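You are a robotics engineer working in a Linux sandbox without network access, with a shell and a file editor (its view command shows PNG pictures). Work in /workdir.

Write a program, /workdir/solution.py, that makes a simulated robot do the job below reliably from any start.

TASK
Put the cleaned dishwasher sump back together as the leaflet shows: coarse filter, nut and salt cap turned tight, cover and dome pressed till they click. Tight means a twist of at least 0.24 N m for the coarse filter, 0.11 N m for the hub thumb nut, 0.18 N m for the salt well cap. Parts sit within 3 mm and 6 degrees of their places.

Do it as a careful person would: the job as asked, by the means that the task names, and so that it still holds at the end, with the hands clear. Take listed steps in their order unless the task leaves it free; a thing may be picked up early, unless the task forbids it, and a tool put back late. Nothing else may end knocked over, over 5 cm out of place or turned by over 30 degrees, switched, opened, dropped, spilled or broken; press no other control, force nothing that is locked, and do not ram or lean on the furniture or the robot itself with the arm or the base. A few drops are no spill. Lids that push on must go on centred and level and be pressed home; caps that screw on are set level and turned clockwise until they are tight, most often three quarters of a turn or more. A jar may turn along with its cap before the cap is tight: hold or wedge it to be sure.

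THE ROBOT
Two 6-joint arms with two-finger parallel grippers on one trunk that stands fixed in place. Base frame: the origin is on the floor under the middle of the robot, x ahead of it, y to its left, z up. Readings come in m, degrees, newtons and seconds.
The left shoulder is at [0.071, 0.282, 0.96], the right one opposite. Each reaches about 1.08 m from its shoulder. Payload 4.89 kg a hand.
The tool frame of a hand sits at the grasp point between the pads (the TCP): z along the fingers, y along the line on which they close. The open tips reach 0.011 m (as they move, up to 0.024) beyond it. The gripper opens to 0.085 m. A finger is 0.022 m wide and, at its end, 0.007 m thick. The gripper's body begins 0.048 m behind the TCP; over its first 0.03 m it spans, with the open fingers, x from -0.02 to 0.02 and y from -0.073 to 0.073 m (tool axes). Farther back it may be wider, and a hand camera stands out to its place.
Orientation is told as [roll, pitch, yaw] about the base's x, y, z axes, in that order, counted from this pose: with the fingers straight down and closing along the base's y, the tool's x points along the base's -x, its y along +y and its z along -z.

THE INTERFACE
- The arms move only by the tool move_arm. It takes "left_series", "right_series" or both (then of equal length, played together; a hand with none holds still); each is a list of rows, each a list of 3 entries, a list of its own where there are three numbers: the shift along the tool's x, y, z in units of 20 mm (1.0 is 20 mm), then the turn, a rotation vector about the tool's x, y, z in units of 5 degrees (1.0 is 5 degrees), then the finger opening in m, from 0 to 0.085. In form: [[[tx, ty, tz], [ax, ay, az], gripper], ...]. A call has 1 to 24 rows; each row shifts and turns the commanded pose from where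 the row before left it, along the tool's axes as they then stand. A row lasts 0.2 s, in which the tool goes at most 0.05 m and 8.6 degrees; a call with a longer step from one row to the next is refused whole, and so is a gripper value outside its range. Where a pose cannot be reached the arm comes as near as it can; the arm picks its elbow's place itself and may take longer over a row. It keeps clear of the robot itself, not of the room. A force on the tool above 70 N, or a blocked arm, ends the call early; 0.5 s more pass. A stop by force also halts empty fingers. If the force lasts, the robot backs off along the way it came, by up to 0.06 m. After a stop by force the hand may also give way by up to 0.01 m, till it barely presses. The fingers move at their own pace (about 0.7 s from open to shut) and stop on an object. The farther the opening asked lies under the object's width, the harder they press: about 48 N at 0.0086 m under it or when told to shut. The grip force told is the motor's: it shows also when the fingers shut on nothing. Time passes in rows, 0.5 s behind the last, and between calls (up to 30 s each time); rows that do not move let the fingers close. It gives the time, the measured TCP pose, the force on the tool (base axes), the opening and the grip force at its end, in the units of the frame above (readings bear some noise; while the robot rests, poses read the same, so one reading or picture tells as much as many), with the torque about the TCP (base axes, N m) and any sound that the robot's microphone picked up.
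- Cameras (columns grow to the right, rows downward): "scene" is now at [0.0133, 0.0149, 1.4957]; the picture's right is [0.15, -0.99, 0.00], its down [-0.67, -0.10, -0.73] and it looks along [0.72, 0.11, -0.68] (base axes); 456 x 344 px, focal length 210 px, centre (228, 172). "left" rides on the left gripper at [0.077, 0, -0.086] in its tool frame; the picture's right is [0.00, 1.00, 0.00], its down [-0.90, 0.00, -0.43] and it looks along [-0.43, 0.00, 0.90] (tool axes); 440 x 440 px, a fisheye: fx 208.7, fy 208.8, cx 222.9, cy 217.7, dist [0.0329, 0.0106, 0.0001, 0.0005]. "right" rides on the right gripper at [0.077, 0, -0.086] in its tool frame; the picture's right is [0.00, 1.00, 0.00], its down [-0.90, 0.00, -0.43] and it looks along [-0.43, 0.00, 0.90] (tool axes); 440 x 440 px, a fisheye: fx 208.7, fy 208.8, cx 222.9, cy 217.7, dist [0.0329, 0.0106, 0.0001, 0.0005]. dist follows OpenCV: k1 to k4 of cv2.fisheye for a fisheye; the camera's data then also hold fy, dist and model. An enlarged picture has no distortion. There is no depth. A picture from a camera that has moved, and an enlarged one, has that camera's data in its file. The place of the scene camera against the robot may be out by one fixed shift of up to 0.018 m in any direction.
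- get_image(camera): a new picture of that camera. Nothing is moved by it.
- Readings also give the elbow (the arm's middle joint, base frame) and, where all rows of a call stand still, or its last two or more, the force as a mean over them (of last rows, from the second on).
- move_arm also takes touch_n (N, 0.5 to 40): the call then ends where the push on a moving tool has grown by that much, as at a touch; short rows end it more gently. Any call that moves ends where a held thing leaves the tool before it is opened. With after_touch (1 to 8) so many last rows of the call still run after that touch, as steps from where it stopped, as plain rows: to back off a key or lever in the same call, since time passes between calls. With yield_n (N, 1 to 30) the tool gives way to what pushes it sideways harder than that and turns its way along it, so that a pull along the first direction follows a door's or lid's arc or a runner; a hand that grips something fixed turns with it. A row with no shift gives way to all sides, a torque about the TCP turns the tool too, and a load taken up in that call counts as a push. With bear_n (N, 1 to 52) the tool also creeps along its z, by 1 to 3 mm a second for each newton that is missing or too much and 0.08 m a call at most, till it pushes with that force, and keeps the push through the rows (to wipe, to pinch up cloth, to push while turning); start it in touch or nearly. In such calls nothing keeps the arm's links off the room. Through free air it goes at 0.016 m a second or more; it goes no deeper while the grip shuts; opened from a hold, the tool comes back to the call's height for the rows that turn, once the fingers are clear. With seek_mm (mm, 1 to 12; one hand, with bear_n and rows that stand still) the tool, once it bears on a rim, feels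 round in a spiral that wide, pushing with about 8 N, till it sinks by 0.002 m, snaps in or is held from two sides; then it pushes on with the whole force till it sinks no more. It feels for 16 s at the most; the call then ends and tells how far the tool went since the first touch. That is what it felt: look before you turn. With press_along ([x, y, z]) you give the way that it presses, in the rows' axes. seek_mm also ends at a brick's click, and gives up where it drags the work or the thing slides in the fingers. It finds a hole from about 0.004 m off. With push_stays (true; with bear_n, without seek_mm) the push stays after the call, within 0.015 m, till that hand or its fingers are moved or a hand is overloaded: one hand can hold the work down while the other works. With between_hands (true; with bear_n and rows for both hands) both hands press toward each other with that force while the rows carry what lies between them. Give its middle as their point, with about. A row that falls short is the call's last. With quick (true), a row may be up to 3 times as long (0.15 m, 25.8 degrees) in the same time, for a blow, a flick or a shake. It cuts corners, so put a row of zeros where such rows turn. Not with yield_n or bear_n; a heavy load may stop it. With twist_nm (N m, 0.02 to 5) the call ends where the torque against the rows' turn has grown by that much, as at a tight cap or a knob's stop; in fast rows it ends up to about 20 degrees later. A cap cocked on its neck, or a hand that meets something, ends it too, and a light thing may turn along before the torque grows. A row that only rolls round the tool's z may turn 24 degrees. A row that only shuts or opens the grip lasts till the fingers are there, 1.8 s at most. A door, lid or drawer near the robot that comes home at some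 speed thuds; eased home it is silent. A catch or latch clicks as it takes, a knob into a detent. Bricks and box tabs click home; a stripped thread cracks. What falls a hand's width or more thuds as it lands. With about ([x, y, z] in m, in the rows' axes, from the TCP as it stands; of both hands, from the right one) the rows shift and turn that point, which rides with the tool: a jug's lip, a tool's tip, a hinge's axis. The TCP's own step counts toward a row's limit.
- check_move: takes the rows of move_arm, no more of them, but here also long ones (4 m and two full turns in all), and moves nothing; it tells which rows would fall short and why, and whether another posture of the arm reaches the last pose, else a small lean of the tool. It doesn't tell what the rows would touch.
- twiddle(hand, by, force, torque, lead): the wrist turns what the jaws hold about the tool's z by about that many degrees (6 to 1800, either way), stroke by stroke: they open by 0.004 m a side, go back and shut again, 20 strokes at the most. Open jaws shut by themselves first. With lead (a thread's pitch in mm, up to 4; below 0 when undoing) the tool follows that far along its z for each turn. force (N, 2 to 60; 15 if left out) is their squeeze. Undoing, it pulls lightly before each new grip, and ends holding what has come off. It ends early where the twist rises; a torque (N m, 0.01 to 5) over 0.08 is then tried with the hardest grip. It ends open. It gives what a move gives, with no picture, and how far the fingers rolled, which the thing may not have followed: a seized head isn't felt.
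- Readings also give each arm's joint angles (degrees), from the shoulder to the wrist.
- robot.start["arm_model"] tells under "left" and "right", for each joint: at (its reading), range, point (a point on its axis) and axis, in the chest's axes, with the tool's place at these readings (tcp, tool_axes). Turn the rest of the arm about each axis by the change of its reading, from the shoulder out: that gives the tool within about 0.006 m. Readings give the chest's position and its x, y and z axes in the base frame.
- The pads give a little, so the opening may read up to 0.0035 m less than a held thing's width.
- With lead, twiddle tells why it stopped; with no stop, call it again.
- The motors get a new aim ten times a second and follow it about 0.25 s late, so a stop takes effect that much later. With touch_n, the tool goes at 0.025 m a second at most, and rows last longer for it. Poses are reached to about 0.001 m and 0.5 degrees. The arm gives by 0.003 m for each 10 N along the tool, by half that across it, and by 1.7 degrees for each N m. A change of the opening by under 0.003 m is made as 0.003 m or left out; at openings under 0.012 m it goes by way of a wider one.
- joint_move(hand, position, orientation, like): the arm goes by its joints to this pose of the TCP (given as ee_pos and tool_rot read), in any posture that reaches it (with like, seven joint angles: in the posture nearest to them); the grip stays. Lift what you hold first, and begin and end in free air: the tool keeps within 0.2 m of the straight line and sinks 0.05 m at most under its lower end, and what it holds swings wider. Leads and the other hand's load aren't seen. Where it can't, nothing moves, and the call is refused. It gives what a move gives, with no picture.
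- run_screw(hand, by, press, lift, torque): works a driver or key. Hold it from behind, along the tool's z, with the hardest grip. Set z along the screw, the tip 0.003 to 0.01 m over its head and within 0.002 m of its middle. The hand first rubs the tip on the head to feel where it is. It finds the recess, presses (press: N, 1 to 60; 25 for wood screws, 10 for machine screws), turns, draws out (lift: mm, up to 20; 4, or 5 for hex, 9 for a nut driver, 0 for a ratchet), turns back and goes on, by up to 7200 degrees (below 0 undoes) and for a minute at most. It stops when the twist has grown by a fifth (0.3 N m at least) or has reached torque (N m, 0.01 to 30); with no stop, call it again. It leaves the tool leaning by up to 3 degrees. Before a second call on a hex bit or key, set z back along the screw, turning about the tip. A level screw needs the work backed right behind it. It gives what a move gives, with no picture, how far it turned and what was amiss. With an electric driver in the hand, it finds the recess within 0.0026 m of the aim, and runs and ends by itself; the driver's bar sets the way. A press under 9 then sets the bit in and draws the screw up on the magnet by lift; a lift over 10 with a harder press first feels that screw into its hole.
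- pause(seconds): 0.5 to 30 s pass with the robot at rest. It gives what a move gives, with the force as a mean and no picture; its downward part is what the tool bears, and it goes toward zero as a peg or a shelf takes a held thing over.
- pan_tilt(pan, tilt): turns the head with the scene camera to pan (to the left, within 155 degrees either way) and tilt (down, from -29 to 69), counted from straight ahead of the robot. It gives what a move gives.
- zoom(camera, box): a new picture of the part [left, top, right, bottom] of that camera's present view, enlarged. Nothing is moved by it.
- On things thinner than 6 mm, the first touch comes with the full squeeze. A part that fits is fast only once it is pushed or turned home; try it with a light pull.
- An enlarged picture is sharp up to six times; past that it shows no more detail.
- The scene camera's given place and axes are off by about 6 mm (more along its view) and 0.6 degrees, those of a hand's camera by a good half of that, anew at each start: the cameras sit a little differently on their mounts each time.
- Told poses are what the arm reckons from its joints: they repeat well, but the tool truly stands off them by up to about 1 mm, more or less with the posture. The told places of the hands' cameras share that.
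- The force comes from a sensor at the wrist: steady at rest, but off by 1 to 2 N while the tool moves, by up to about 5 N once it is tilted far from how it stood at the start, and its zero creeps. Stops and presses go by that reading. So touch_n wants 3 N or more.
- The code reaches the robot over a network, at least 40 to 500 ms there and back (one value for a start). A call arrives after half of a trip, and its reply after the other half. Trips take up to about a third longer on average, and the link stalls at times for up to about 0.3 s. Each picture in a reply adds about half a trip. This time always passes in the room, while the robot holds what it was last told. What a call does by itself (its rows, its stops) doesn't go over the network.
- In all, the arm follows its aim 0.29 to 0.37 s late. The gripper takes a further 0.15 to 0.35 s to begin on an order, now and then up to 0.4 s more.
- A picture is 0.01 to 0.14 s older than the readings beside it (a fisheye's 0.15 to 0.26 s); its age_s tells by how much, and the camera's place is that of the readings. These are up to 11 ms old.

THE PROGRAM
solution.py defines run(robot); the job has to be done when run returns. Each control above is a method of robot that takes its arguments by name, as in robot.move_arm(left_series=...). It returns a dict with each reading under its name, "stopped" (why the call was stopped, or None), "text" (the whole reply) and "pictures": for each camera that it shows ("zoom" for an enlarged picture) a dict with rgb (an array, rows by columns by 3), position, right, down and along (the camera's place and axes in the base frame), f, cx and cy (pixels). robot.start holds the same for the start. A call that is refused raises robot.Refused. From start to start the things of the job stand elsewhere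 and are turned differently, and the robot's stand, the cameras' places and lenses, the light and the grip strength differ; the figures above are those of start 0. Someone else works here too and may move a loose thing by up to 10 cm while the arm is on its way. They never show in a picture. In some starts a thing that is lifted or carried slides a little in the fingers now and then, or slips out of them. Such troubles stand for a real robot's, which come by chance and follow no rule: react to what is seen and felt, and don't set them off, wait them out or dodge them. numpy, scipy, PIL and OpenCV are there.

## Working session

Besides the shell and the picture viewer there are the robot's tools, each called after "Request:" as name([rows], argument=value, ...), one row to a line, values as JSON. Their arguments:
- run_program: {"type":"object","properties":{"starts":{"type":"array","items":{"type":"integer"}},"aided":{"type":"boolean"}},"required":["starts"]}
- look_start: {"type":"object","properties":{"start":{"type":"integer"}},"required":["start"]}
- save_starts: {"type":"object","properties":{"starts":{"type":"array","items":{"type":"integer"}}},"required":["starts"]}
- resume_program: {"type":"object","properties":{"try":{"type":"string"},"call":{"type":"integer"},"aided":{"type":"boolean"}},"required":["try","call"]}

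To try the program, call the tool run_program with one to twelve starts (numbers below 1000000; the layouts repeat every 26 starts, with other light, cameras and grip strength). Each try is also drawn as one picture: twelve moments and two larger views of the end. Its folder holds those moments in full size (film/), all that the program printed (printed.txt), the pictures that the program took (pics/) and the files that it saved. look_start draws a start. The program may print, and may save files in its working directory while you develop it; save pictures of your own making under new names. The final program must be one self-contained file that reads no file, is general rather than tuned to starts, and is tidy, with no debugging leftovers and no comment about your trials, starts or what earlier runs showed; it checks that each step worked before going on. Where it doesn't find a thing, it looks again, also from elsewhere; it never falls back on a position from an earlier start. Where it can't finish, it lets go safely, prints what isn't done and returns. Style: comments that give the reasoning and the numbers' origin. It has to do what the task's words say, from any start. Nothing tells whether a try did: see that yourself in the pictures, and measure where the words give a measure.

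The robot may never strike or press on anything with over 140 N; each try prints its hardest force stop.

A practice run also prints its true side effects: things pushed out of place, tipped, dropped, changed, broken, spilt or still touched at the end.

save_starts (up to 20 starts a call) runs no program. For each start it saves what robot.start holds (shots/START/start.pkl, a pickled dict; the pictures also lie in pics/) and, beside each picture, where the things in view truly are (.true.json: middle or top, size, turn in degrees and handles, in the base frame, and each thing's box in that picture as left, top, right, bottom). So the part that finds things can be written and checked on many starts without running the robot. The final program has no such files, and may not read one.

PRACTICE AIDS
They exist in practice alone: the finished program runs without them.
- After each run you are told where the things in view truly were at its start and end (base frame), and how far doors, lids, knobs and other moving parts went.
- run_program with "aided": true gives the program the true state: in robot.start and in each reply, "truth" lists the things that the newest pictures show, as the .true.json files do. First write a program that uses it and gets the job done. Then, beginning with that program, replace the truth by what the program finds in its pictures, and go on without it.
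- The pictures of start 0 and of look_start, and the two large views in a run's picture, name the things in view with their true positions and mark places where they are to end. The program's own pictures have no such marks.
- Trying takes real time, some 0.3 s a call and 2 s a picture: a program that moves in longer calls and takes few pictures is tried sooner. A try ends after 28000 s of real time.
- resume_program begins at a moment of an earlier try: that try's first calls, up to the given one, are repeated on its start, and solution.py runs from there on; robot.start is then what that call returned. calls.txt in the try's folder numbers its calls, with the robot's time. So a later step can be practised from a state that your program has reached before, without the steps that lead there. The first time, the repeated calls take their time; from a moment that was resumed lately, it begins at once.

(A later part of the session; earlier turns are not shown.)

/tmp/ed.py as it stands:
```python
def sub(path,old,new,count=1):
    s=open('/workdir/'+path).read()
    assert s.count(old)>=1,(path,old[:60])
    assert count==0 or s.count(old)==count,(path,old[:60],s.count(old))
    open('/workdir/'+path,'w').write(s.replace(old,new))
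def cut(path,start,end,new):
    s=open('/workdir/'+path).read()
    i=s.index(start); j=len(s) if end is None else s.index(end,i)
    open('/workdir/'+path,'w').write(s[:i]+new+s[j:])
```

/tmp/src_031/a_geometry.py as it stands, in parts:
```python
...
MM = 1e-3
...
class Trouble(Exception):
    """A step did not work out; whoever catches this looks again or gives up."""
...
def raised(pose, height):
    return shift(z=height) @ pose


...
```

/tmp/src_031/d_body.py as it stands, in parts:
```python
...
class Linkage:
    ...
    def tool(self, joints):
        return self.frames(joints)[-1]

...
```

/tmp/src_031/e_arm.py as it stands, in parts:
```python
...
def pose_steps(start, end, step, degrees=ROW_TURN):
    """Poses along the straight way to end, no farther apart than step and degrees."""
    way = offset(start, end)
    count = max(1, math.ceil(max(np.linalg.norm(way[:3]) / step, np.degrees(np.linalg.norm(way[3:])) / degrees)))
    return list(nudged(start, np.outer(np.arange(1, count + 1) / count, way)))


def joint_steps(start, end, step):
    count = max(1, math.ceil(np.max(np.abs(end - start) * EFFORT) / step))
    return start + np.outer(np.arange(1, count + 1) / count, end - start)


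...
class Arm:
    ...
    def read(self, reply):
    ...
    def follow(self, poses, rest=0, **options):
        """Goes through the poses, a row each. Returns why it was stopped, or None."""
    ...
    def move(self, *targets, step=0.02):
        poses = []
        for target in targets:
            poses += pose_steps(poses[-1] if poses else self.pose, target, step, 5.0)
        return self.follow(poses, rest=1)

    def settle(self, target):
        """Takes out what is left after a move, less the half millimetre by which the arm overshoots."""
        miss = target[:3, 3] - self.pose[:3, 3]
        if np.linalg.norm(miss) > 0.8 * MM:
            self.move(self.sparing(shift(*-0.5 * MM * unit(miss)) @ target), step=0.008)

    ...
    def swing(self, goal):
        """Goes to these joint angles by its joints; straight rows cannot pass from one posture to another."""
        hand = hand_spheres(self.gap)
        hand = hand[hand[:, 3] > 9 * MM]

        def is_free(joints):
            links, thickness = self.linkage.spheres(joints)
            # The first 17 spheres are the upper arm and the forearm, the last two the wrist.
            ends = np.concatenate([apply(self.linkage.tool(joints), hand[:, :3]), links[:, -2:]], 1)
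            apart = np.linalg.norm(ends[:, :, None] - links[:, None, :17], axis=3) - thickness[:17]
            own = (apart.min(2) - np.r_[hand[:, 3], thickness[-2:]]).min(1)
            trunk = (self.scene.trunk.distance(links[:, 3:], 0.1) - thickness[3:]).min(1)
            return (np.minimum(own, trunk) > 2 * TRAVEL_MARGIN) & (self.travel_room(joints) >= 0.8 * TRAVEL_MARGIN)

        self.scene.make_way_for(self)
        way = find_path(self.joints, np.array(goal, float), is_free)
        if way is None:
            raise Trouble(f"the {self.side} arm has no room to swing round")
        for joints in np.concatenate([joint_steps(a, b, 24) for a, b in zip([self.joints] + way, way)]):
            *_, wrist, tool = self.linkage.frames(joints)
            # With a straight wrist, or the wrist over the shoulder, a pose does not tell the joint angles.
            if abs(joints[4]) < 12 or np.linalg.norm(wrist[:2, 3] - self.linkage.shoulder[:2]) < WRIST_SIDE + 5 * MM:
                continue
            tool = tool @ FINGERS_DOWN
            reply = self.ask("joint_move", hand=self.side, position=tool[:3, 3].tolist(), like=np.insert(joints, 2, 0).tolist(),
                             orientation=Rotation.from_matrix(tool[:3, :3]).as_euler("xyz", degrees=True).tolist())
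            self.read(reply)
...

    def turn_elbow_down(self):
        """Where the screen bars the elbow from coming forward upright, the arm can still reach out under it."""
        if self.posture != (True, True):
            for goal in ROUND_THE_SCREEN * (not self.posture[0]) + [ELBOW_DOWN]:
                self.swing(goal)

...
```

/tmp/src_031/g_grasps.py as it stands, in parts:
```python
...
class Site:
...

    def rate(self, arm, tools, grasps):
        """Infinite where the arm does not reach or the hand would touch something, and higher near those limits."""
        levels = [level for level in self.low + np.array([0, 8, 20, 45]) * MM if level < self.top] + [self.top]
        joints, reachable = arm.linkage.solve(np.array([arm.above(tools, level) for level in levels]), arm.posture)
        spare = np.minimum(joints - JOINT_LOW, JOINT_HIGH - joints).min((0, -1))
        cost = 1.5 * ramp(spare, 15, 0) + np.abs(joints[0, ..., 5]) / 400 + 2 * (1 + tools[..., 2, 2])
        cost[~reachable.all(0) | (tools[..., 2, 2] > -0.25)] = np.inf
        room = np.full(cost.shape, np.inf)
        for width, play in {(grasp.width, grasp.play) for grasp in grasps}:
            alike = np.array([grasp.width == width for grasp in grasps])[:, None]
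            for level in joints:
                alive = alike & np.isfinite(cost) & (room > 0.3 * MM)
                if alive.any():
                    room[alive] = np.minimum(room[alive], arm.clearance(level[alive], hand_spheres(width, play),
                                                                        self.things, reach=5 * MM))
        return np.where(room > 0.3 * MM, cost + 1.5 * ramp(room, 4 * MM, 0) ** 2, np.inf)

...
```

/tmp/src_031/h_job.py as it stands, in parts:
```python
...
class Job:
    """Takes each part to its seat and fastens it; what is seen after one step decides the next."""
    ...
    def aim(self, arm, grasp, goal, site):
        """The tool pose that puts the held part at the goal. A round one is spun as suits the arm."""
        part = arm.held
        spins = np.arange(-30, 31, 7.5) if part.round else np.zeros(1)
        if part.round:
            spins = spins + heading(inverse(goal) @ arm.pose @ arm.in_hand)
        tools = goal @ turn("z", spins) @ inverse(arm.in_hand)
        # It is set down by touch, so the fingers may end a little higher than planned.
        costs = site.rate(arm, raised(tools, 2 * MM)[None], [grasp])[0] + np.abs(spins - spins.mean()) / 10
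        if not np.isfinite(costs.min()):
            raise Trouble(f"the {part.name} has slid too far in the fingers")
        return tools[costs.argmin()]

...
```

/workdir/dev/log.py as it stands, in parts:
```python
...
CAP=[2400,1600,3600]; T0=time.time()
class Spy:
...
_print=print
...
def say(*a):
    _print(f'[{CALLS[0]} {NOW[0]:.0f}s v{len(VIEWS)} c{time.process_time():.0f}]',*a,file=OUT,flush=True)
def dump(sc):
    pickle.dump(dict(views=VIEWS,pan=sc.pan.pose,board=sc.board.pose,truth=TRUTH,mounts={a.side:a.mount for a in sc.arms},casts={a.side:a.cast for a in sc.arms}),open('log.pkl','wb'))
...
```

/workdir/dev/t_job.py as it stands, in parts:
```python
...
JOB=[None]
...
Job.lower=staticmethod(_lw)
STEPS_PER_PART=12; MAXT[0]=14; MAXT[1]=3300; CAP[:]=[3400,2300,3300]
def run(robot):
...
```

Request:
run_program(starts=[54,58], aided=true)

```text
start 54: the program ran to its end; ended at 21 s after 13 calls; force stops 0; side effects: none; picture: runs/032_start54/film.png
truly, at the start (base frame, m): sump pan middle [0.897, -0.07, 0.812], turned -90.0 degrees; check valve middle [0.785, 0.302, 0.759], turned -153.0 degrees; sump sieve middle [0.835, 0.195, 0.761], turned -90.0 degrees; fine filter middle [0.744, 0.176, 0.782], turned -170.0 degrees; bearing ring middle [0.68, -0.452, 0.753], turned 143.0 degrees; short spray arm middle [0.72, -0.07, 0.757], turned -90.0 degrees; float middle [0.969, -0.261, 0.757], turned -136.0 degrees; salt seal middle [0.82, -0.31, 0.753], turned -90.0 degrees; feed pipe middle [1.01, -0.322, 0.784], turned -150.0 degrees; pump cover middle [0.681, 0.296, 0.757], turned 119.0 degrees; coarse filter middle [0.971, 0.21, 0.773], turned 15.0 degrees; hub thumb nut middle [0.699, -0.219, 0.758], turned 30.0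 degrees; float dome middle [0.742, -0.379, 0.763], turned -177.0 degrees; salt well cap middle [0.936, -0.39, 0.758], turned -163.0 degrees; sump board middle [0.87, -0.07, 0.75], turned -90.0 degrees
truly, at the end (base frame, m): sump pan middle [0.897, -0.07, 0.812], turned -90.0 degrees; check valve middle [0.785, 0.302, 0.759], turned -153.0 degrees; sump sieve middle [0.835, 0.195, 0.761], turned -90.0 degrees; fine filter middle [0.744, 0.176, 0.782], turned -170.0 degrees; bearing ring middle [0.68, -0.452, 0.753], turned 143.0 degrees; short spray arm middle [0.72, -0.07, 0.757], turned -90.0 degrees; float middle [0.969, -0.261, 0.757], turned -136.0 degrees; salt seal middle [0.82, -0.31, 0.753], turned -90.0 degrees; feed pipe middle [1.01, -0.322, 0.784], turned -150.0 degrees; pump cover middle [0.681, 0.296, 0.757], turned 119.0 degrees; coarse filter middle [0.971, 0.21, 0.773], turned 15.0 degrees; hub thumb nut middle [0.699, -0.219, 0.758], turned 30.0 degrees; float dome middle [0.742, -0.379, 0.763], turned -177.0 degrees; salt well cap middle [0.936, -0.39, 0.758], turned -163.0 degrees
start [-147.1  -76.2   36.5  -39.7   90.  -147.1]
[-148  -76   37  -24   75 -135] [0 0 0 0 0 0] [1 0 0] 
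[-148  -76   38   -9   60 -123] [0 0 0 0 0 0] [0 0 0] 
[-149  -77   39    7   45 -110] [0 0 0 0 0 0] [0 1 0] 
[-150  -77   39   23   30  -98] [0 0 0 0 0 0] [1 0 1] 
[-150  -77   40   38   15  -86] [0 0 0 0 0 0] [0 0 0] 
[-151  -77   41   54    0  -74] [  0   4  -9 -18   0 -13] [0 1 0] 
[-152  -77   41   69  -15  -61] [0 0 0 0 0 0] [0 0 0] 
[-152  -77   42   85  -30  -49] [0 0 0 1 0 0] [0 0 1] 
[-153  -78   43  100  -45  -37] [ 0  0  1  0  0 -1] [0 0 0] 
[-154  -78   44  116  -60  -25] [0 0 0 0 0 0] [0 0 0] 
[-154  -78   44  131  -75  -12] [0 0 0 0 0 0] [ 0  0 -1] 
[-155  -78   45  147  -90    0] [0 0 0 0 0 0] [-1  0  0]

start 58: the program ran to its end; ended at 61 s after 40 calls; force stops 0; side effects: none; picture: runs/032_start58/film.png
truly, at the start (base frame, m): sump pan middle [0.847, -0.02, 0.812], turned -90.0 degrees; check valve middle [0.633, 0.353, 0.759], turned -154.0 degrees; sump sieve middle [0.818, 0.358, 0.761], turned 101.0 degrees; fine filter middle [0.68, 0.25, 0.782], turned -90.0 degrees; bearing ring middle [0.68, -0.22, 0.753], turned -90.0 degrees; short spray arm middle [0.67, -0.02, 0.757], turned -90.0 degrees; float middle [0.795, -0.427, 0.754], turned -77.0 degrees; salt seal middle [0.686, -0.34, 0.753], turned -2.0 degrees; feed pipe middle [0.822, -0.337, 0.784], turned 82.0 degrees; pump cover middle [0.831, 0.215, 0.757], turned -104.0 degrees; coarse filter middle [0.947, 0.258, 0.773], turned -118.0 degrees; hub thumb nut middle [0.873, -0.407, 0.758], turned -134.0 degrees; float dome middle [0.728, -0.43, 0.761], turned 119.0 degrees; salt well cap middle [0.909, -0.329, 0.758], turned 35.0 degrees
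truly, at the end (base frame, m): sump pan middle [0.847, -0.02, 0.812], turned -90.0 degrees; check valve middle [0.633, 0.353, 0.759], turned -154.0 degrees; sump sieve middle [0.818, 0.358, 0.761], turned 101.0 degrees; fine filter middle [0.68, 0.25, 0.782], turned -90.0 degrees; bearing ring middle [0.68, -0.22, 0.753], turned -90.0 degrees; short spray arm middle [0.67, -0.02, 0.757], turned -90.0 degrees; float middle [0.795, -0.427, 0.754], turned -77.0 degrees; salt seal middle [0.686, -0.34, 0.753], turned -2.0 degrees; feed pipe middle [0.822, -0.337, 0.784], turned 82.0 degrees; pump cover middle [0.831, 0.215, 0.757], turned -104.0 degrees; coarse filter middle [0.947, 0.258, 0.773], turned -118.0 degrees; hub thumb nut middle [0.873, -0.407, 0.758], turned -134.0 degrees; float dome middle [0.728, -0.43, 0.761], turned 119.0 degrees; salt well cap middle [0.909, -0.329, 0.758], turned 35.0 degrees
start [  0.7 -18.4 132.  113.6  90.    0.7]
[ -4 -21 134 112  76  -3] [0 0 0 0 0 0] [0 0 0] 
[-10 -24 135 110  62  -8] [0 0 0 0 0 0] [1 0 0] 
[-15 -27 137 108  48 -12] [0 0 0 0 0 0] [0 0 0] 
[-20 -29 138 107  34 -16] [0 0 0 0 0 0] [-1  0  0] 
[-25 -32 140 105  20 -20] [ 0  0  0 -1  0 -1] [1 0 0] 
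[-33 -33 140 102  20 -21] [0 0 0 0 0 0] [0 0 0] 
[-41 -34 140 100  20 -21] [0 0 0 0 0 0] [0 0 1] 
[-49 -34 140  98  20 -20] [0 0 0 0 0 0] [ 0  0 -1] 
[-57 -35 140  96  20 -20] [0 0 0 0 0 0] [0 0 0] 
[-65 -36 140  94  20 -20] [0 0 0 0 0 0] [0 0 0] 
[-73 -37 140  91  20 -20] [0 0 0 0 0 0] [0 0 1] 
[-81 -37 140  89  20 -20] [ 0  0  0 -1  0  0] [0 0 0] 
[-89 -38 140  87  20 -20] [0 0 0 0 0 0] [0 0 0] 
[-97 -39 140  85  20 -20] [ 0  0  0 -2  0 -1] [1 0 0] 
[-98 -46 139  75  20 -21] [0 0 0 2 0 1] [0 0 1] 
[-98 -53 138  66  20 -21] [0 0 0 1 0 1] [0 1 0] 
[-99 -59 137  57  20 -21] [0 0 0 0 0 0] [ 0 -1  0] 
[-99 -66 137  48  20 -20] [ 0  0  0 -1  0 -2] [ 0  0 -1] 
[-100  -73  136   39   20  -20] [ 0  0  0 -1  0 -1] [0 0 0] 
[-100  -80  135   30   20  -20] [1 0 1 2 0 2] [0 0 0] 
[-100  -82  128   18   20  -18] [1 0 1 2 0 2] [1 0 0] 
[-102  -84  120    4   20  -19] [0 0 0 0 0 0] [0 0 0] 
[-103  -86  112  -10   20  -20] [ 0  0  0  0  0 -1] [0 0 0] 
[-111  -85  102   -9   20  -20] [0 0 0 0 0 0] [ 0 -1  0] 
[-119  -84   91   -7   20  -20] [0 0 0 0 0 0] [0 1 0] 
[-126  -83   81   -5   20  -20] [0 0 0 0 0 0] [ 0 -1 -1] 
[-134  -82   71   -3   20  -20] [0 0 0 0 0 0] [0 0 0] 
[-142  -81   60   -2   20  -20] [0 0 0 1 0 1] [ 0 -1  0] 
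[-150  -80   50    0   20  -20] [0 0 0 0 0 0] [0 1 0] 
[-150  -80   49   14    9  -18] [0 0 0 0 0 0] [0 1 0] 
[-151  -80   49   29   -2  -16] [ 0  2 -4 -8  0 -6] [0 0 0] 
[-151  -79   48   44  -13  -14] [0 0 0 1 0 1] [0 0 1] 
[-152  -79   48   58  -24  -12] [0 0 0 1 0 0] [-1  0 -1] 
[-152  -79   47   73  -35  -10] [0 0 0 0 0 0] [0 1 0] 
[-153  -79   47   88  -46   -8] [0 0 0 0 0 0] [0 0 0] 
[-153  -79   46  103  -57   -6] [0 0 0 0 0 0] [ 0 -1  0] 
[-154  -78   46  118  -68   -4] [0 0 0 0 0 0] [1 0 0] 
[-154  -78   45  132  -79   -2] [ 0  0 -1  0  0  0] [ 0  0 -1] 
[-155  -78   45  147  -90    0] [0 0 1 0 0 0] [0 0 1]
```

```bash
cd /workdir; cat tools/ed.py; cat > /tmp/e.py <<'E'
exec(open('/workdir/tools/ed.py').read())
P='src/e_arm.py'
s=open(P).read()
a=s.index("        for joints in np.concatenate([joint_steps(a, b, 24)"); b=s.index("    def turn_elbow_down")
s=s[:a]+'''        poses = []
        for joints in np.concatenate([joint_steps(a, b, 16) for a, b in zip([self.joints] + way, way)]):
            poses += pose_steps(poses[-1] if poses else self.pose, self.linkage.tool(joints), 0.04)
            # With a straight wrist a pose does not tell the joint angles, so it does not stop there.
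            if abs(joints[4]) > 8:
                if self.follow(poses, rest=1) or np.abs(self.joints - joints)[:3].max() > 6:
                    raise Trouble(f"the {self.side} arm does not swing round")
                poses = []

'''+s[b:]
s=s.replace('"""Goes to these joint angles by its joints; straight rows cannot pass from one posture to another."""','"""Goes to joint angles of any posture, in short calls after each of which the joints must be as planned."""')
open(P,'w').write(s)
E
python /tmp/e.py; sed -n '17,44p' runs/031_start54/trace.txt | cut -c1-230; echo; grep -A14 "===== spray" runs/031_start63/trace.txt | cut -c1-230;  echo; grep -A14 "===== spray" runs/031_start59/trace.txt | cut -c1-230
```

```text
def sub(path,old,new,count=1):
    s=open('/workdir/'+path).read()
    assert s.count(old)>=1,(path,old[:60])
    assert count==0 or s.count(old)==count,(path,old[:60],s.count(old))
    open('/workdir/'+path,'w').write(s.replace(old,new))
def cut(path,start,end,new):
    s=open('/workdir/'+path).read()
    i=s.index(start); j=len(s) if end is None else s.index(end,i)
    open('/workdir/'+path,'w').write(s[:i]+new+s[j:])
[38 96s v17 c82] ===== check valve
[42 134s v19 c85] inspect check valve True [784.89 302.74 749.79] yaw -1.1 tilt 0.0  truth-err [-0.11  0.74  1.39] ttilt 0  [0.78, 0.78, 0.77, 0.78]
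[42 134s v19 c86] carry right 3.6 pitch 32 w11 c1.9 tipz 14.4 seat
[46 144s v21 c87]   seat right [-0.18 -0.04  0.08] 0.81 truth [897. -70. 812.] -90.0
[56 166s v22 c87]   picked, corrected by [0.02 0.11 0.18] gap 0.0112 19.9 [0.74]
[59 170s v23 c88]   in hand [ 0.26  0.2  -1.04] [0.1  0.19 0.05]  truth-err [0.32 1.34 1.73] ttilt 2 [0.66, 0.67, 0.72, 0.66, 0.71, 0.67]
[59 170s v23 c88] TROUBLE the check valve has slid too far in the fingers
[62 175s v24 c89]   in hand [ 0.3   0.01 -1.19] [ 0.18  0.3  -0.03]  truth-err [-0.21  0.74  1.56] ttilt 2 [0.69, 0.65, 0.72, 0.68, 0.72, 0.75]
[66 184s v24 c89]   lowered, short 0.4 F [0.3 0.5 0.5]
[71 193s v25 c90]   pan [885.07 -69.21 749.53] yaw -90.0 tilt 0.0 [0.48, 0.56, 0.57] truth [897. -70. 812.] -90.0
[75 200s v27 c93] inspect check valve True [784.39 303.25 749.85] yaw 40.2 tilt 0.0  truth-err [-0.61  1.25  1.45] ttilt 0  [0.77, 0.76, 0.77, 0.75]
[75 200s v27 c94] carry right 3.7 pitch 32 w11 c1.9 tipz 14.4 seat
[79 210s v29 c95]   seat right [ 0.07  0.03 -0.02] 0.81 truth [897. -70. 812.] -90.0
[88 230s v30 c95]   picked, corrected by [ 0.22 -0.02  0.2 ] gap 0.0112 20.3 [0.75]
[91 234s v31 c97]   in hand [ 0.53  0.78 -0.05] [-0.36  0.36  0.28]  truth-err [-0.07  1.21  0.97] ttilt 1 [0.67, 0.67, 0.72, 0.68, 0.67, 0.68]
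[91 234s v31 c97] TROUBLE the check valve has slid too far in the fingers
[94 239s v32 c98]   in hand [ 0.26  0.36 -0.24] [-0.31  0.48  0.19]  truth-err [0.24 0.71 1.26] ttilt 1 [0.69, 0.69, 0.72, 0.74, 0.72, 0.73]
[98 248s v32 c98]   lowered, short 0.3 F [0.6 0.9 0.6]
[103 257s v33 c99]   pan [885.14 -69.18 749.53] yaw -90.0 tilt 0.0 [0.53, 0.47, 0.47] truth [897. -70. 812.] -90.0
[108 268s v35 c102] inspect check valve True [784.46 303.63 749.93] yaw 40.2 tilt 0.0  truth-err [-0.54  0.63  1.53] ttilt 0  [0.75, 0.75, 0.77, 0.75]
[108 268s v35 c103] carry right 3.7 pitch 32 w11 c1.9 tipz 14.4 seat
[112 278s v37 c104]   seat right [-0.13  0.06 -0.02] 0.82 truth [897. -70. 812.] -90.0
[122 299s v38 c104]   picked, corrected by [-0.13 -0.09  0.13] gap 0.0112 19.7 [0.75]
[125 303s v39 c105]   in hand [-0.72  0.36  0.08] [ 0.09  0.02 -0.12]  truth-err [-0.2   0.97  1.02] ttilt 0 [0.69, 0.7, 0.69, 0.67, 0.68, 0.68]
[129 311s v39 c105]   lowered, short 5.9 F [ 2.1  1.8 -1.8]
[131 324s v39 c105]   lowered, short 0.9 F [1.2 1.5 0.3]
[138 338s v41 c108] inspect check valve True [838.58  16.08 777.99] yaw 15.0 tilt 1.7  truth-err [-0.11  1.18  1.59] ttilt 1 beside 1.0 above 2.5 deg 1.7 [0.8, 0.64, 0.81, 0.67]
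[138 338s v41 c108] ===== pump cover

[499 1291s v123 c258] ===== spray arm
[503 1301s v125 c264] inspect spray arm True [719.67  79.76 749.71] yaw 89.9 tilt 0.0  truth-err [-0.32 -0.24  0.21] ttilt 0  [0.67, 0.64, 0.68, 0.68, 0.68, 0.67, 0.68, 0.64, 0.65, 0.68, 0.68, 0.68, 0.68, 0.64]
[503 1301s v125 c266] carry left 2.1 pitch 16 w40 c1.6 tipz 9.3 seat
[507 1315s v127 c266]   seat left [ 0.14 -0.26 -0.01] 0.61 truth [897.  79. 812.] -90.0
[517 1340s v128 c266]   picked, corrected by [ 1.06 -0.51  0.02] gap 0.04 20.4 [0.66]
[519 1341s v129 c268]   in hand [0.64 1.29 0.95] [-1.8  -0.61 -3.24]  truth-err [ 0.47 -0.42  0.41] ttilt 1 [0.44, 0.51, 0.64, 0.55, 0.34, 0.33, 0.32, 0.39, 0.21, 0.55, 0.58, 0.6, 0.57, 0.61]
[522 1348s v130 c269]   in hand [1.02 1.66 0.44] [-2.38 -0.54 -3.49]  truth-err [1.21 0.39 0.87] ttilt 1 [0.64, 0.65, 0.34, 0.32, 0.35, 0.33, 0.24, 0.2, 0.19, 0.64, 0.6, 0.52, 0.61, 0.53]
[526 1358s v130 c269]   lowered, short 2.5 F [-0.5  1.2  2.3]
[529 1378s v130 c269]   lowered, short -3.7 F [12.3  5.1  5.9]
[538 1394s v132 c276] inspect spray arm True [929.57  77.76 848.36] yaw 95.7 tilt 0.2  truth-err [ 0.57 -1.27  0.86] ttilt 0 beside 1.1 above 0.7 deg 5.9 [0.33, 0.36, 0.33, 0.33, 0.33, 0.33, 0.32, 0.38, 0.28, 0.37, 0.36, 0.36, 0.3
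[542 1408s v134 c283] inspect spray arm True [929.5   77.88 848.14] yaw 95.6 tilt 0.1  truth-err [ 0.51 -1.13  0.64] ttilt 0 beside 1.0 above 0.5 deg 5.8 [0.58, 0.6, 0.61, 0.64, 0.64, 0.64, 0.63, 0.6, 0.64, 0.64, 0.64, 0.64, 0.26,
[542 1408s v134 c285] carry left 2.0 pitch 24 w40 c1.4 tipz 7.1 seat
[546 1422s v136 c285]   seat left [0.21 0.09 0.23] 0.64 truth [897.  79. 812.] -90.0
[555 1439s v137 c285]   picked, corrected by [0.94 0.6  0.12] gap 0.0392 16.6 [0.65]
[557 1441s v138 c287]   in hand [0.56 1.54 0.72] [ -4.13  -0.38 -10.6 ]  truth-err [ 1.45 -1.16  0.46] ttilt 1 [0.32, 0.3, 0.26, 0.25, 0.26, 0.35, 0.41, 0.58, 0.56, 0.34, 0.55, 0.43, 0.54, 0.17]

[570 1501s v144 c296] ===== spray arm
[574 1512s v146 c298] inspect spray arm True [667.99  29.59 750.76] yaw 90.5 tilt 0.1  truth-err [-2.01 -0.42  1.26] ttilt 0  [0.76, 0.77, 0.77, 0.77, 0.77, 0.77, 0.76, 0.76, 0.77, 0.76, 0.77, 0.76]
[574 1512s v146 c300] carry right 2.0 pitch 16 w40 c1.6 tipz 9.3 seat
[578 1524s v148 c301]   seat right [-0.23  0.12  0.  ] 0.6 truth [847.  30. 812.] -90.0
[588 1548s v149 c301]   picked, corrected by [1.91 0.6  0.25] gap 0.0401 17.4 [0.75]
[590 1550s v150 c302]   in hand [ 0.59 -0.78 -0.64] [ 1.1  -0.15  2.66]  truth-err [0.39 0.22 1.85] ttilt 0 [0.61, 0.4, 0.33, 0.32, 0.33, 0.33, 0.32, 0.34, 0.36, 0.63, 0.7, 0.67, 0.7, 0.67]
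[593 1556s v151 c304]   in hand [ 0.62 -1.24 -1.16] [ 1.31 -0.44  2.71]  truth-err [0.3  0.29 2.64] ttilt 1 [0.63, 0.61, 0.62, 0.5, 0.4, 0.33, 0.33, 0.3, 0.35, 0.63, 0.59, 0.56, 0.58, 0.57]
[597 1565s v151 c304]   lowered, short 25.9 F [ 3.5 -0.4 -0.3]
[599 1584s v151 c304]   lowered, short -2.3 F [ 0.5 -1.1  1.6]
[606 1596s v153 c310] inspect spray arm True [878.38  29.34 848.45] yaw 80.6 tilt 0.0  truth-err [-0.62  0.34  0.95] ttilt 0 beside 0.4 above 0.2 deg 10.4 [0.37, 0.28, 0.35, 0.36, 0.39, 0.42, 0.32, 0.23, 0.25, 0.26, 0.26, 0.22, 0.
[610 1609s v155 c317] inspect spray arm True [878.03  29.78 848.36] yaw 80.7 tilt 0.2  truth-err [-0.97  0.8   0.86] ttilt 0 beside 0.6 above 0.1 deg 10.3 [0.45, 0.44, 0.46, 0.45, 0.46, 0.45, 0.4, 0.42, 0.42, 0.4, 0.39, 0.39, 0.35
[610 1609s v155 c319] carry left 1.4 pitch 8 w40 c0.9 tipz 5.3 seat
[615 1632s v157 c320]   seat left [-0.42 -0.48  0.05] 0.61 truth [847.  30. 812.] -90.0
[625 1654s v158 c320]   picked, corrected by [-0.01 -2.34  0.13] gap 0.0395 17.6 [0.69]
[627 1655s v159 c321]   in hand [ 0.2  -0.33 -0.68] [ -1.75  -0.03 -11.05]  truth-err [-1.55 -1.81  1.33] ttilt 0 [0.41, 0.35, 0.3, 0.3, 0.32, 0.48, 0.7, 0.69, 0.7, 0.41, 0.7, 0.69, 0.72, 0.69]
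```

```bash
cd /workdir; for s in 56 59; do grep -B4 -A3 "TROUBLE" runs/031_start$s/trace.txt | grep -v "^  \|^Trace" | cut -c1-230; echo; done;  grep -A12 "===== coarse" runs/031_start59/trace.txt | cut -c1-230
```

```text
[252 645s v71 c177] inspect feed pipe True [ 674.11 -261.71  750.39] yaw 14.4 tilt 0.0  truth-err [ 0.13 -0.68  1.49] ttilt 0  [0.78, 0.78, 0.78, 0.78]
[252 645s v71 c179] carry left 0.9 pitch 8 w24 c0.9 tipz 60.3 seat
[256 658s v73 c180]   seat left [-0.38 -0.69  0.1 ] 0.79 truth [847. 130. 812.] -90.0
[265 678s v74 c180]   picked, corrected by [ 0.19 -0.26 -0.07] gap 0.0233 18.4 [0.77]
[266 681s v74 c180] TROUBLE the left arm did not get through (stopped in row 13 (left hand): the held thing left the tool; the commanded pose is now the measured one)
[269 686s v75 c181]   pan [834.85 128.73 750.53] yaw -89.9 tilt 0.0 [0.6, 0.6, 0.5] truth [847. 130. 812.] -90.0
[276 700s v78 c188]    cands feed pipe False 0.13 6s [([840.0, 67.0, 820.0], 90, 0.73), ([775.0, 113.0, 820.0], 90, 0.56), ([752.0, 136.0, 827.0], 91, 0.52)] ([0.841, 0.066, 0.821], 90)
[280 713s v80 c192] inspect feed pipe True [842.29  31.1  821.25] yaw 92.4 tilt 89.3  truth-err [-0.01  0.17  0.68] ttilt 90 beside 205.2 above -24.0 deg 89.3 [0.75, 0.45, 0.74, 0.73, 0.54, 0.47, 0.48, 0.46, 0.39, 0.36, 0.4, 0.37,

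[293 785s v77 c185] ===== salt seal
[297 796s v79 c188] inspect salt seal True [ 831.01 -252.24  750.27] yaw -7.9 tilt 0.1  truth-err [-1.99 -0.24  1.27] ttilt 0  [0.81, 0.8, 0.8, 0.8]
[297 796s v79 c192] carry right 3.9 pitch 0 w6 c2.9 tipz 1.5 seat
[301 810s v81 c193]   seat right [-1.74  0.88 -0.05] 0.81 truth [847.  30. 812.] -90.0
[305 822s v82 c193] TROUBLE the salt seal is no longer where it was
[308 829s v83 c194]   pan [832.79  30.43 750.07] yaw -89.7 tilt 0.0 [0.55, 0.64, 0.61] truth [847.  30. 812.] -90.0
[312 839s v85 c197] inspect salt seal False [ 831.01 -252.24  750.27] yaw 7.1 tilt 0.1  truth-err [ 70.01 -44.24   1.27] ttilt 0  [0.04, 0.04, 0.1, 0.1, 0.11, 0.11, 0.11, 0.05, 0.07, 0.06, 0.09, 0.08, 0.08, 0.04]
[318 854s v88 c201]    cands salt seal False 0.13 3s [([759.0, -207.0, 754.0], 0, 0.83)] ([0.761, -0.208, 0.753], 0)
--
[468 1234s v116 c249] ===== float dome
[472 1246s v118 c254] inspect float dome True [ 649.96 -310.58  750.26] yaw 10.5 tilt 0.0  truth-err [-1.03  0.41  1.91] ttilt 0  [0.24, 0.21, 0.73, 0.73, 0.35, 0.33, 0.47, 0.73, 0.53, 0.74, 0.48, 0.73, 0.55, 0.73]
[472 1246s v118 c257] carry right 0.9 pitch 8 w45 c0.9 tipz 17.8 seat
[476 1263s v120 c258]   seat right [-1.07 -0.23 -0.06] 0.73 truth [847.  30. 812.] -90.0
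[486 1287s v121 c258] TROUBLE the float dome has slipped out of the fingers
[491 1298s v123 c261]   pan [832.09  29.87 750.07] yaw -89.7 tilt 0.0 [0.63, 0.63, 0.6] truth [847.  30. 812.] -90.0
[497 1313s v126 c265]    cands float dome False 0.13 4s [([649.0, -311.0, 765.0], 0, 0.74), ([595.0, -383.0, 756.0], 0, 0.25), ([589.0, -213.0, 756.0], 0, 0.2)] ([0.65, -0.312, 0.763], 0)
[501 1324s v128 c267] inspect float dome True [ 649.22 -311.84  750.34] yaw 0.6 tilt 0.0  truth-err [-0.78  0.15  1.99] ttilt 0  [0.75, 0.74, 0.75, 0.75]

[202 548s v58 c155] ===== coarse filter
[206 560s v60 c158] inspect coarse filter True [1009.19  248.11  769.7 ] yaw -160.1 tilt 83.0  truth-err [-2.6   0.34  0.92] ttilt 83  [0.75, 0.75, 0.75, 0.75, 0.38]
[206 560s v60 c163] carry left 5.6 pitch 65 w52 c3.2 tipz 55.6 seat
[214 588s v63 c164]   pan [834.14  29.68 750.07] yaw -89.6 tilt 0.0 [0.58, 0.6, 0.6] truth [847.  30. 812.] -90.0
[214 588s v63 c164]   seat left [0. 0. 0.] 0 truth [847.  30. 812.] -90.0
[223 607s v64 c164]   picked, corrected by [ 0.07 -0.78  0.53] gap 0.0524 17.4 [0.72]
[227 616s v65 c165]   in hand [-0.12  0.38 -0.25] [ 0.21 -0.23  0.  ]  truth-err [-2.12 -0.15  0.76] ttilt 1 [0.51, 0.52, 0.52, 0.51, 0.52, 0.49]
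[231 626s v65 c165]   lowered, short 32.4 F [0.1 1.8 0.2]
[233 632s v65 c166]   lowered, short 2.5 F [0.7 2.  1.1]
[240 646s v67 c171] inspect coarse filter True [787.23  47.62 777.63] yaw 90.0 tilt 1.0  truth-err [-1.27 -0.69  1.48] ttilt 0 beside 0.2 above 3.4 deg 1.0 [0.54, 0.33, 0.56, 0.31, 0.33, 0.32, 0.44, 0.32, 0.35, 0.37, 0.29, 0.23, 0
[240 646s v67 c172] stroke left pitch 0 w52 c1.4 tipz 51.2 (np.float64(195.0), 225.0)
[254 688s v67 c172] screwed True
[258 695s v69 c176] inspect coarse filter True [785.94  47.55 774.65] yaw -89.6 tilt 0.0  truth-err [-2.04 -0.45  1.5 ] ttilt 0 beside 1.0 above 0.4 deg 0.0 [0.74, 0.75, 0.76, 0.76]
```

```bash
cd /workdir; cat > /tmp/e.py <<'E'
exec(open('/workdir/tools/ed.py').read())
P='src/g_grasps.py'
sub(P,'def rate(self, arm, tools, grasps):','def rate(self, arm, tools, grasps, least=0.3 * MM):')
sub(P,'(room > 0.3 * MM)\n','(room > least)\n')
sub(P,'np.where(room > 0.3 * MM,','np.where(room > least,')
P='src/h_job.py'
sub(P,'''        # It is set down by touch, so the fingers may end a little higher than planned.
        costs = site.rate(arm, raised(tools, 2 * MM)[None], [grasp])[0] + np.abs(spins - spins.mean()) / 10
''','''        # It is set down by touch and with the fingers shut, so they may end a little higher and closer than planned.
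        costs = site.rate(arm, raised(tools, 2 * MM)[None], [grasp], least=-1.2 * MM)[0] + np.abs(spins - spins.mean()) / 10
''')
cut('dev/t_job.py','STEPS_PER_PART=12',None,'''MAXT[0]=16; MAXT[1]=5400; CAP[:]=[3600,2300,5400]
_run=run; _ji=Job.__init__
def _j(self,robot): _ji(self,robot); JOB[0]=self
Job.__init__=_j
def run(robot):
    try: _run(Spy(robot)); say('ALL DONE' if all(p.seated for p in JOB[0].scene.parts) else 'STOPPED')
    except Exception: say(traceback.format_exc()); _print('FAILED')
    finally: dump(JOB[0].scene)
''')
E
python /tmp/e.py; ./mk t_job; cp -r src /tmp/src_033
```

```text
(no output)
```

Request:
run_program(starts=[80,84,13,14,15,16], aided=false)

```text
start 80: the program ran to its end; ended at 2020 s after 790 calls; force stops 0; side effects: none; picture: runs/033_start80/film.png
truly, at the start (base frame, m): sump pan middle [0.897, -0.07, 0.812], turned -90.0 degrees; check valve middle [0.785, 0.302, 0.759], turned -153.0 degrees; sump sieve middle [0.835, 0.195, 0.761], turned -90.0 degrees; fine filter middle [0.744, 0.176, 0.782], turned -169.0 degrees; bearing ring middle [0.68, -0.452, 0.753], turned 143.0 degrees; short spray arm middle [0.72, -0.07, 0.757], turned -90.0 degrees; float middle [0.969, -0.261, 0.757], turned -136.0 degrees; salt seal middle [0.82, -0.31, 0.753], turned -90.0 degrees; feed pipe middle [1.01, -0.322, 0.784], turned -150.0 degrees; pump cover middle [0.681, 0.296, 0.757], turned 119.0 degrees; coarse filter middle [0.971, 0.21, 0.773], turned 15.0 degrees; hub thumb nut middle [0.699, -0.219, 0.758], turned 30.0 degrees; float dome middle [0.742, -0.379, 0.763], turned -177.0 degrees; salt well cap middle [0.936, -0.39, 0.758], turned -163.0 degrees
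truly, at the end (base frame, m): sump pan middle [0.899, -0.069, 0.812], turned -90.0 degrees; check valve middle [0.839, 0.015, 0.786], turned 176.0 degrees; sump sieve middle [0.841, -0.02, 0.815], turned -90.0 degrees; fine filter middle [0.84, -0.052, 0.79], turned -163.0 degrees; bearing ring middle [0.933, -0.069, 0.843], turned 177.0 degrees; short spray arm middle [0.932, -0.07, 0.855], turned -91.0 degrees; salt seal middle [0.838, -0.164, 0.813], turned -69.0 degrees; feed pipe middle [0.973, 0.057, 0.844], turned -113.0 degrees; pump cover middle [0.841, 0.016, 0.793], turned 121.0 degrees; coarse filter middle [0.84, -0.051, 0.808], turned -2.0 degrees; hub thumb nut middle [0.932, -0.07, 0.873], turned 38.0 degrees; float dome middle [0.947, -0.17, 0.824], turned -164.0 degrees; salt well cap middle [0.837, -0.164, 0.826], turned -155.0 degrees

start 84: the program ran to its end; ended at 8 s after 2 calls; force stops 0; side effects: none; picture: runs/033_start84/film.png
truly, at the start (base frame, m): sump pan middle [0.847, -0.02, 0.812], turned -90.0 degrees; check valve middle [0.633, 0.353, 0.759], turned -154.0 degrees; sump sieve middle [0.818, 0.358, 0.761], turned 101.0 degrees; fine filter middle [0.68, 0.25, 0.782], turned -90.0 degrees; bearing ring middle [0.68, -0.22, 0.753], turned -90.0 degrees; short spray arm middle [0.67, -0.02, 0.757], turned -90.0 degrees; float middle [0.795, -0.427, 0.754], turned -77.0 degrees; salt seal middle [0.686, -0.34, 0.753], turned -2.0 degrees; feed pipe middle [0.822, -0.337, 0.784], turned 82.0 degrees; pump cover middle [0.831, 0.215, 0.757], turned -104.0 degrees; coarse filter middle [0.947, 0.257, 0.773], turned -118.0 degrees; hub thumb nut middle [0.873, -0.407, 0.758], turned -134.0 degrees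; float dome middle [0.728, -0.43, 0.761], turned 119.0 degrees; salt well cap middle [0.909, -0.329, 0.758], turned 35.0 degrees; sump board middle [0.82, -0.02, 0.75], turned -90.0 degrees
truly, at the end (base frame, m): sump pan middle [0.847, -0.02, 0.812], turned -90.0 degrees; check valve middle [0.633, 0.353, 0.759], turned -154.0 degrees; sump sieve middle [0.818, 0.358, 0.761], turned 101.0 degrees; fine filter middle [0.68, 0.25, 0.782], turned -90.0 degrees; bearing ring middle [0.68, -0.22, 0.753], turned -90.0 degrees; short spray arm middle [0.67, -0.02, 0.757], turned -90.0 degrees; float middle [0.795, -0.427, 0.754], turned -77.0 degrees; salt seal middle [0.686, -0.34, 0.753], turned -2.0 degrees; feed pipe middle [0.822, -0.337, 0.784], turned 82.0 degrees; pump cover middle [0.831, 0.215, 0.757], turned -104.0 degrees; coarse filter middle [0.947, 0.257, 0.773], turned -118.0 degrees; hub thumb nut middle [0.873, -0.407, 0.758], turned -134.0 degrees; float dome middle [0.728, -0.43, 0.761], turned 119.0 degrees; salt well cap middle [0.909, -0.329, 0.758], turned 35.0 degrees; sump board middle [0.82, -0.02, 0.75], turned -90.0 degrees
Stopped: the right arm did not get through (fell short). Not done: check valve, pump cover, sump sieve, fine filter, coarse filter, feed pipe, salt seal, float, salt well cap, float dome, bearing ring, spray arm, hub thumb nut

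start 13: the program ran to its end; ended at 1587 s after 675 calls; force stops 0; side effects: none; picture: runs/033_start13/film.png
truly, at the start (base frame, m): sump pan middle [0.847, 0.08, 0.812], turned -90.0 degrees; check valve middle [0.781, 0.461, 0.759], turned 150.0 degrees; sump sieve middle [0.785, 0.345, 0.761], turned -90.0 degrees; fine filter middle [0.658, 0.343, 0.782], turned -2.0 degrees; bearing ring middle [0.723, -0.233, 0.753], turned 152.0 degrees; short spray arm middle [0.67, 0.08, 0.757], turned -90.0 degrees; float middle [0.944, -0.139, 0.757], turned 180.0 degrees; salt seal middle [0.775, -0.128, 0.753], turned -3.0 degrees; feed pipe middle [0.708, -0.174, 0.784], turned 25.0 degrees; pump cover middle [0.699, 0.469, 0.757], turned 118.0 degrees; coarse filter middle [0.965, 0.329, 0.773], turned 21.0 degrees; hub thumb nut middle [0.682, -0.319, 0.758], turned 5.0 degrees; float dome middle [0.658, -0.262, 0.763], turned 3.0 degrees; salt well cap middle [0.83, -0.282, 0.758], turned 101.0 degrees
truly, at the end (base frame, m): sump pan middle [0.845, 0.081, 0.812], turned -90.0 degrees; sump sieve middle [0.787, 0.13, 0.815], turned -90.0 degrees; fine filter middle [0.786, 0.099, 0.79], turned -20.0 degrees; bearing ring middle [0.878, 0.081, 0.843], turned 168.0 degrees; short spray arm middle [0.878, 0.081, 0.855], turned -90.0 degrees; float middle [0.892, -0.02, 0.817], turned -178.0 degrees; salt seal middle [0.784, -0.015, 0.813], turned 24.0 degrees; feed pipe middle [0.92, 0.206, 0.844], turned 53.0 degrees; pump cover middle [0.787, 0.166, 0.793], turned 62.0 degrees; coarse filter middle [0.787, 0.099, 0.808], turned -118.0 degrees; hub thumb nut middle [0.878, 0.08, 0.873], turned 38.0 degrees; float dome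 middle [0.893, -0.02, 0.824], turned 20.0 degrees; salt well cap middle [0.783, -0.014, 0.826], turned 110.0 degrees

start 14: the program ran to its end; ended at 929 s after 385 calls; force stops 0; side effects: none; picture: runs/033_start14/film.png
truly, at the start (base frame, m): sump pan middle [0.864, -0.073, 0.812], turned -179.0 degrees; check valve middle [0.975, 0.194, 0.759], turned 19.0 degrees; sump sieve middle [0.785, 0.245, 0.761], turned -90.0 degrees; fine filter middle [0.647, 0.214, 0.782], turned -8.0 degrees; bearing ring middle [0.847, -0.427, 0.75], turned 79.0 degrees; short spray arm middle [0.67, -0.02, 0.757], turned -90.0 degrees; float middle [0.633, -0.418, 0.757], turned 169.0 degrees; salt seal middle [0.954, -0.327, 0.753], turned -95.0 degrees; feed pipe middle [0.888, -0.289, 0.784], turned 111.0 degrees; pump cover middle [0.822, 0.118, 0.757], turned -63.0 degrees; coarse filter middle [0.982, 0.124, 0.773], turned 59.0 degrees; hub thumb nut middle [0.741, -0.402, 0.758], turned 48.0 degrees; float dome middle [0.68, -0.277, 0.763], turned -157.0 degrees; salt well cap middle [0.839, -0.355, 0.758], turned 20.0 degrees
truly, at the end (base frame, m): sump pan middle [0.864, -0.073, 0.812], turned -179.0 degrees; check valve middle [0.949, -0.012, 0.788], turned 88.0 degrees; sump sieve middle [0.785, 0.245, 0.761], turned -90.0 degrees; fine filter middle [0.647, 0.214, 0.782], turned -8.0 degrees; bearing ring middle [0.847, -0.427, 0.75], turned 79.0 degrees; short spray arm middle [0.67, -0.02, 0.757], turned -90.0 degrees; float middle [0.633, -0.418, 0.757], turned 169.0 degrees; feed pipe middle [0.888, -0.289, 0.784], turned 111.0 degrees; pump cover middle [0.948, -0.012, 0.794], turned -37.0 degrees; coarse filter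 middle [0.982, 0.124, 0.773], turned 59.0 degrees; hub thumb nut middle [0.741, -0.402, 0.758], turned 48.0 degrees; float dome middle [0.68, -0.277, 0.763], turned -157.0 degrees; salt well cap middle [0.839, -0.355, 0.758], turned 20.0 degrees
Stopped: the pump cover does not stay in its seat. Not done: pump cover, sump sieve, fine filter, coarse filter, feed pipe, salt seal, float, salt well cap, float dome, bearing ring, spray arm, hub thumb nut

start 15: the program ran to its end; ended at 755 s after 144 calls; force stops 0; side effects: none; picture: runs/033_start15/film.png
truly, at the start (base frame, m): sump pan middle [0.884, 0.138, 0.812], turned 89.0 degrees; check valve middle [0.647, 0.555, 0.749], turned 21.0 degrees; sump sieve middle [0.785, 0.395, 0.761], turned -90.0 degrees; fine filter middle [0.68, 0.4, 0.782], turned -90.0 degrees; bearing ring middle [0.633, -0.042, 0.753], turned 156.0 degrees; short spray arm middle [0.67, 0.13, 0.757], turned -90.0 degrees; float middle [0.648, -0.241, 0.757], turned -2.0 degrees; salt seal middle [0.786, -0.145, 0.753], turned 142.0 degrees; feed pipe middle [0.817, -0.247, 0.784], turned -121.0 degrees; pump cover middle [0.875, 0.368, 0.757], turned 92.0 degrees; coarse filter middle [0.973, 0.352, 0.773], turned 172.0 degrees; hub thumb nut middle [0.953, -0.101, 0.758], turned 169.0 degrees; float dome middle [0.698, -0.175, 0.763], turned -70.0 degrees; salt well cap middle [0.95, -0.184, 0.758], turned -149.0 degrees
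truly, at the end (base frame, m): sump pan middle [0.884, 0.138, 0.812], turned 89.0 degrees; check valve middle [0.647, 0.555, 0.749], turned 21.0 degrees; sump sieve middle [0.785, 0.395, 0.761], turned -90.0 degrees; fine filter middle [0.68, 0.4, 0.782], turned -90.0 degrees; bearing ring middle [0.633, -0.042, 0.753], turned 156.0 degrees; short spray arm middle [0.67, 0.13, 0.757], turned -90.0 degrees; float middle [0.648, -0.241, 0.757], turned -2.0 degrees; salt seal middle [0.786, -0.145, 0.753], turned 142.0 degrees; feed pipe middle [0.817, -0.247, 0.784], turned -121.0 degrees; pump cover middle [0.875, 0.368, 0.757], turned 92.0 degrees; coarse filter middle [0.973, 0.352, 0.773], turned 172.0 degrees; hub thumb nut middle [0.953, -0.101, 0.758], turned 169.0 degrees; float dome middle [0.698, -0.175, 0.763], turned -70.0 degrees; salt well cap middle [0.95, -0.184, 0.758], turned -149.0 degrees
FAILED

start 16: the program ran to its end; ended at 1810 s after 745 calls; force stops 0; side effects: none; picture: runs/033_start16/film.png
truly, at the start (base frame, m): sump pan middle [0.847, 0.13, 0.812], turned -90.0 degrees; check valve middle [0.654, 0.523, 0.759], turned 144.0 degrees; sump sieve middle [0.785, 0.395, 0.761], turned -90.0 degrees; fine filter middle [0.987, 0.383, 0.782], turned 81.0 degrees; bearing ring middle [0.715, -0.081, 0.753], turned 75.0 degrees; short spray arm middle [0.67, 0.13, 0.757], turned -90.0 degrees; float middle [0.627, -0.013, 0.757], turned -104.0 degrees; salt seal middle [0.8, -0.118, 0.753], turned -173.0 degrees; feed pipe middle [0.632, -0.089, 0.784], turned -15.0 degrees; pump cover middle [0.74, 0.529, 0.757], turned 160.0 degrees; coarse filter middle [0.892, 0.48, 0.773], turned -7.0 degrees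; hub thumb nut middle [0.931, -0.174, 0.758], turned 26.0 degrees; float dome middle [0.672, -0.173, 0.763], turned 62.0 degrees; salt well cap middle [0.86, -0.254, 0.758], turned -51.0 degrees
truly, at the end (base frame, m): sump pan middle [0.848, 0.131, 0.812], turned -90.0 degrees; sump sieve middle [0.789, 0.181, 0.815], turned -90.0 degrees; fine filter middle [0.788, 0.15, 0.79], turned 72.0 degrees; bearing ring middle [0.881, 0.132, 0.843], turned -34.0 degrees; short spray arm middle [0.881, 0.132, 0.855], turned -91.0 degrees; float middle [0.895, 0.031, 0.817], turned -92.0 degrees; salt seal middle [0.786, 0.035, 0.813], turned 163.0 degrees; feed pipe middle [0.922, 0.257, 0.844], turned 16.0 degrees; pump cover middle [0.789, 0.216, 0.793], turned 130.0 degrees; coarse filter middle [0.789, 0.149, 0.808], turned 127.0 degrees; hub thumb nut middle [0.881, 0.131, 0.873], turned 57.0 degrees; float dome middle [0.896, 0.031, 0.824], turned 83.0 degrees; salt well cap middle [0.786, 0.036, 0.826], turned -29.0 degrees
```

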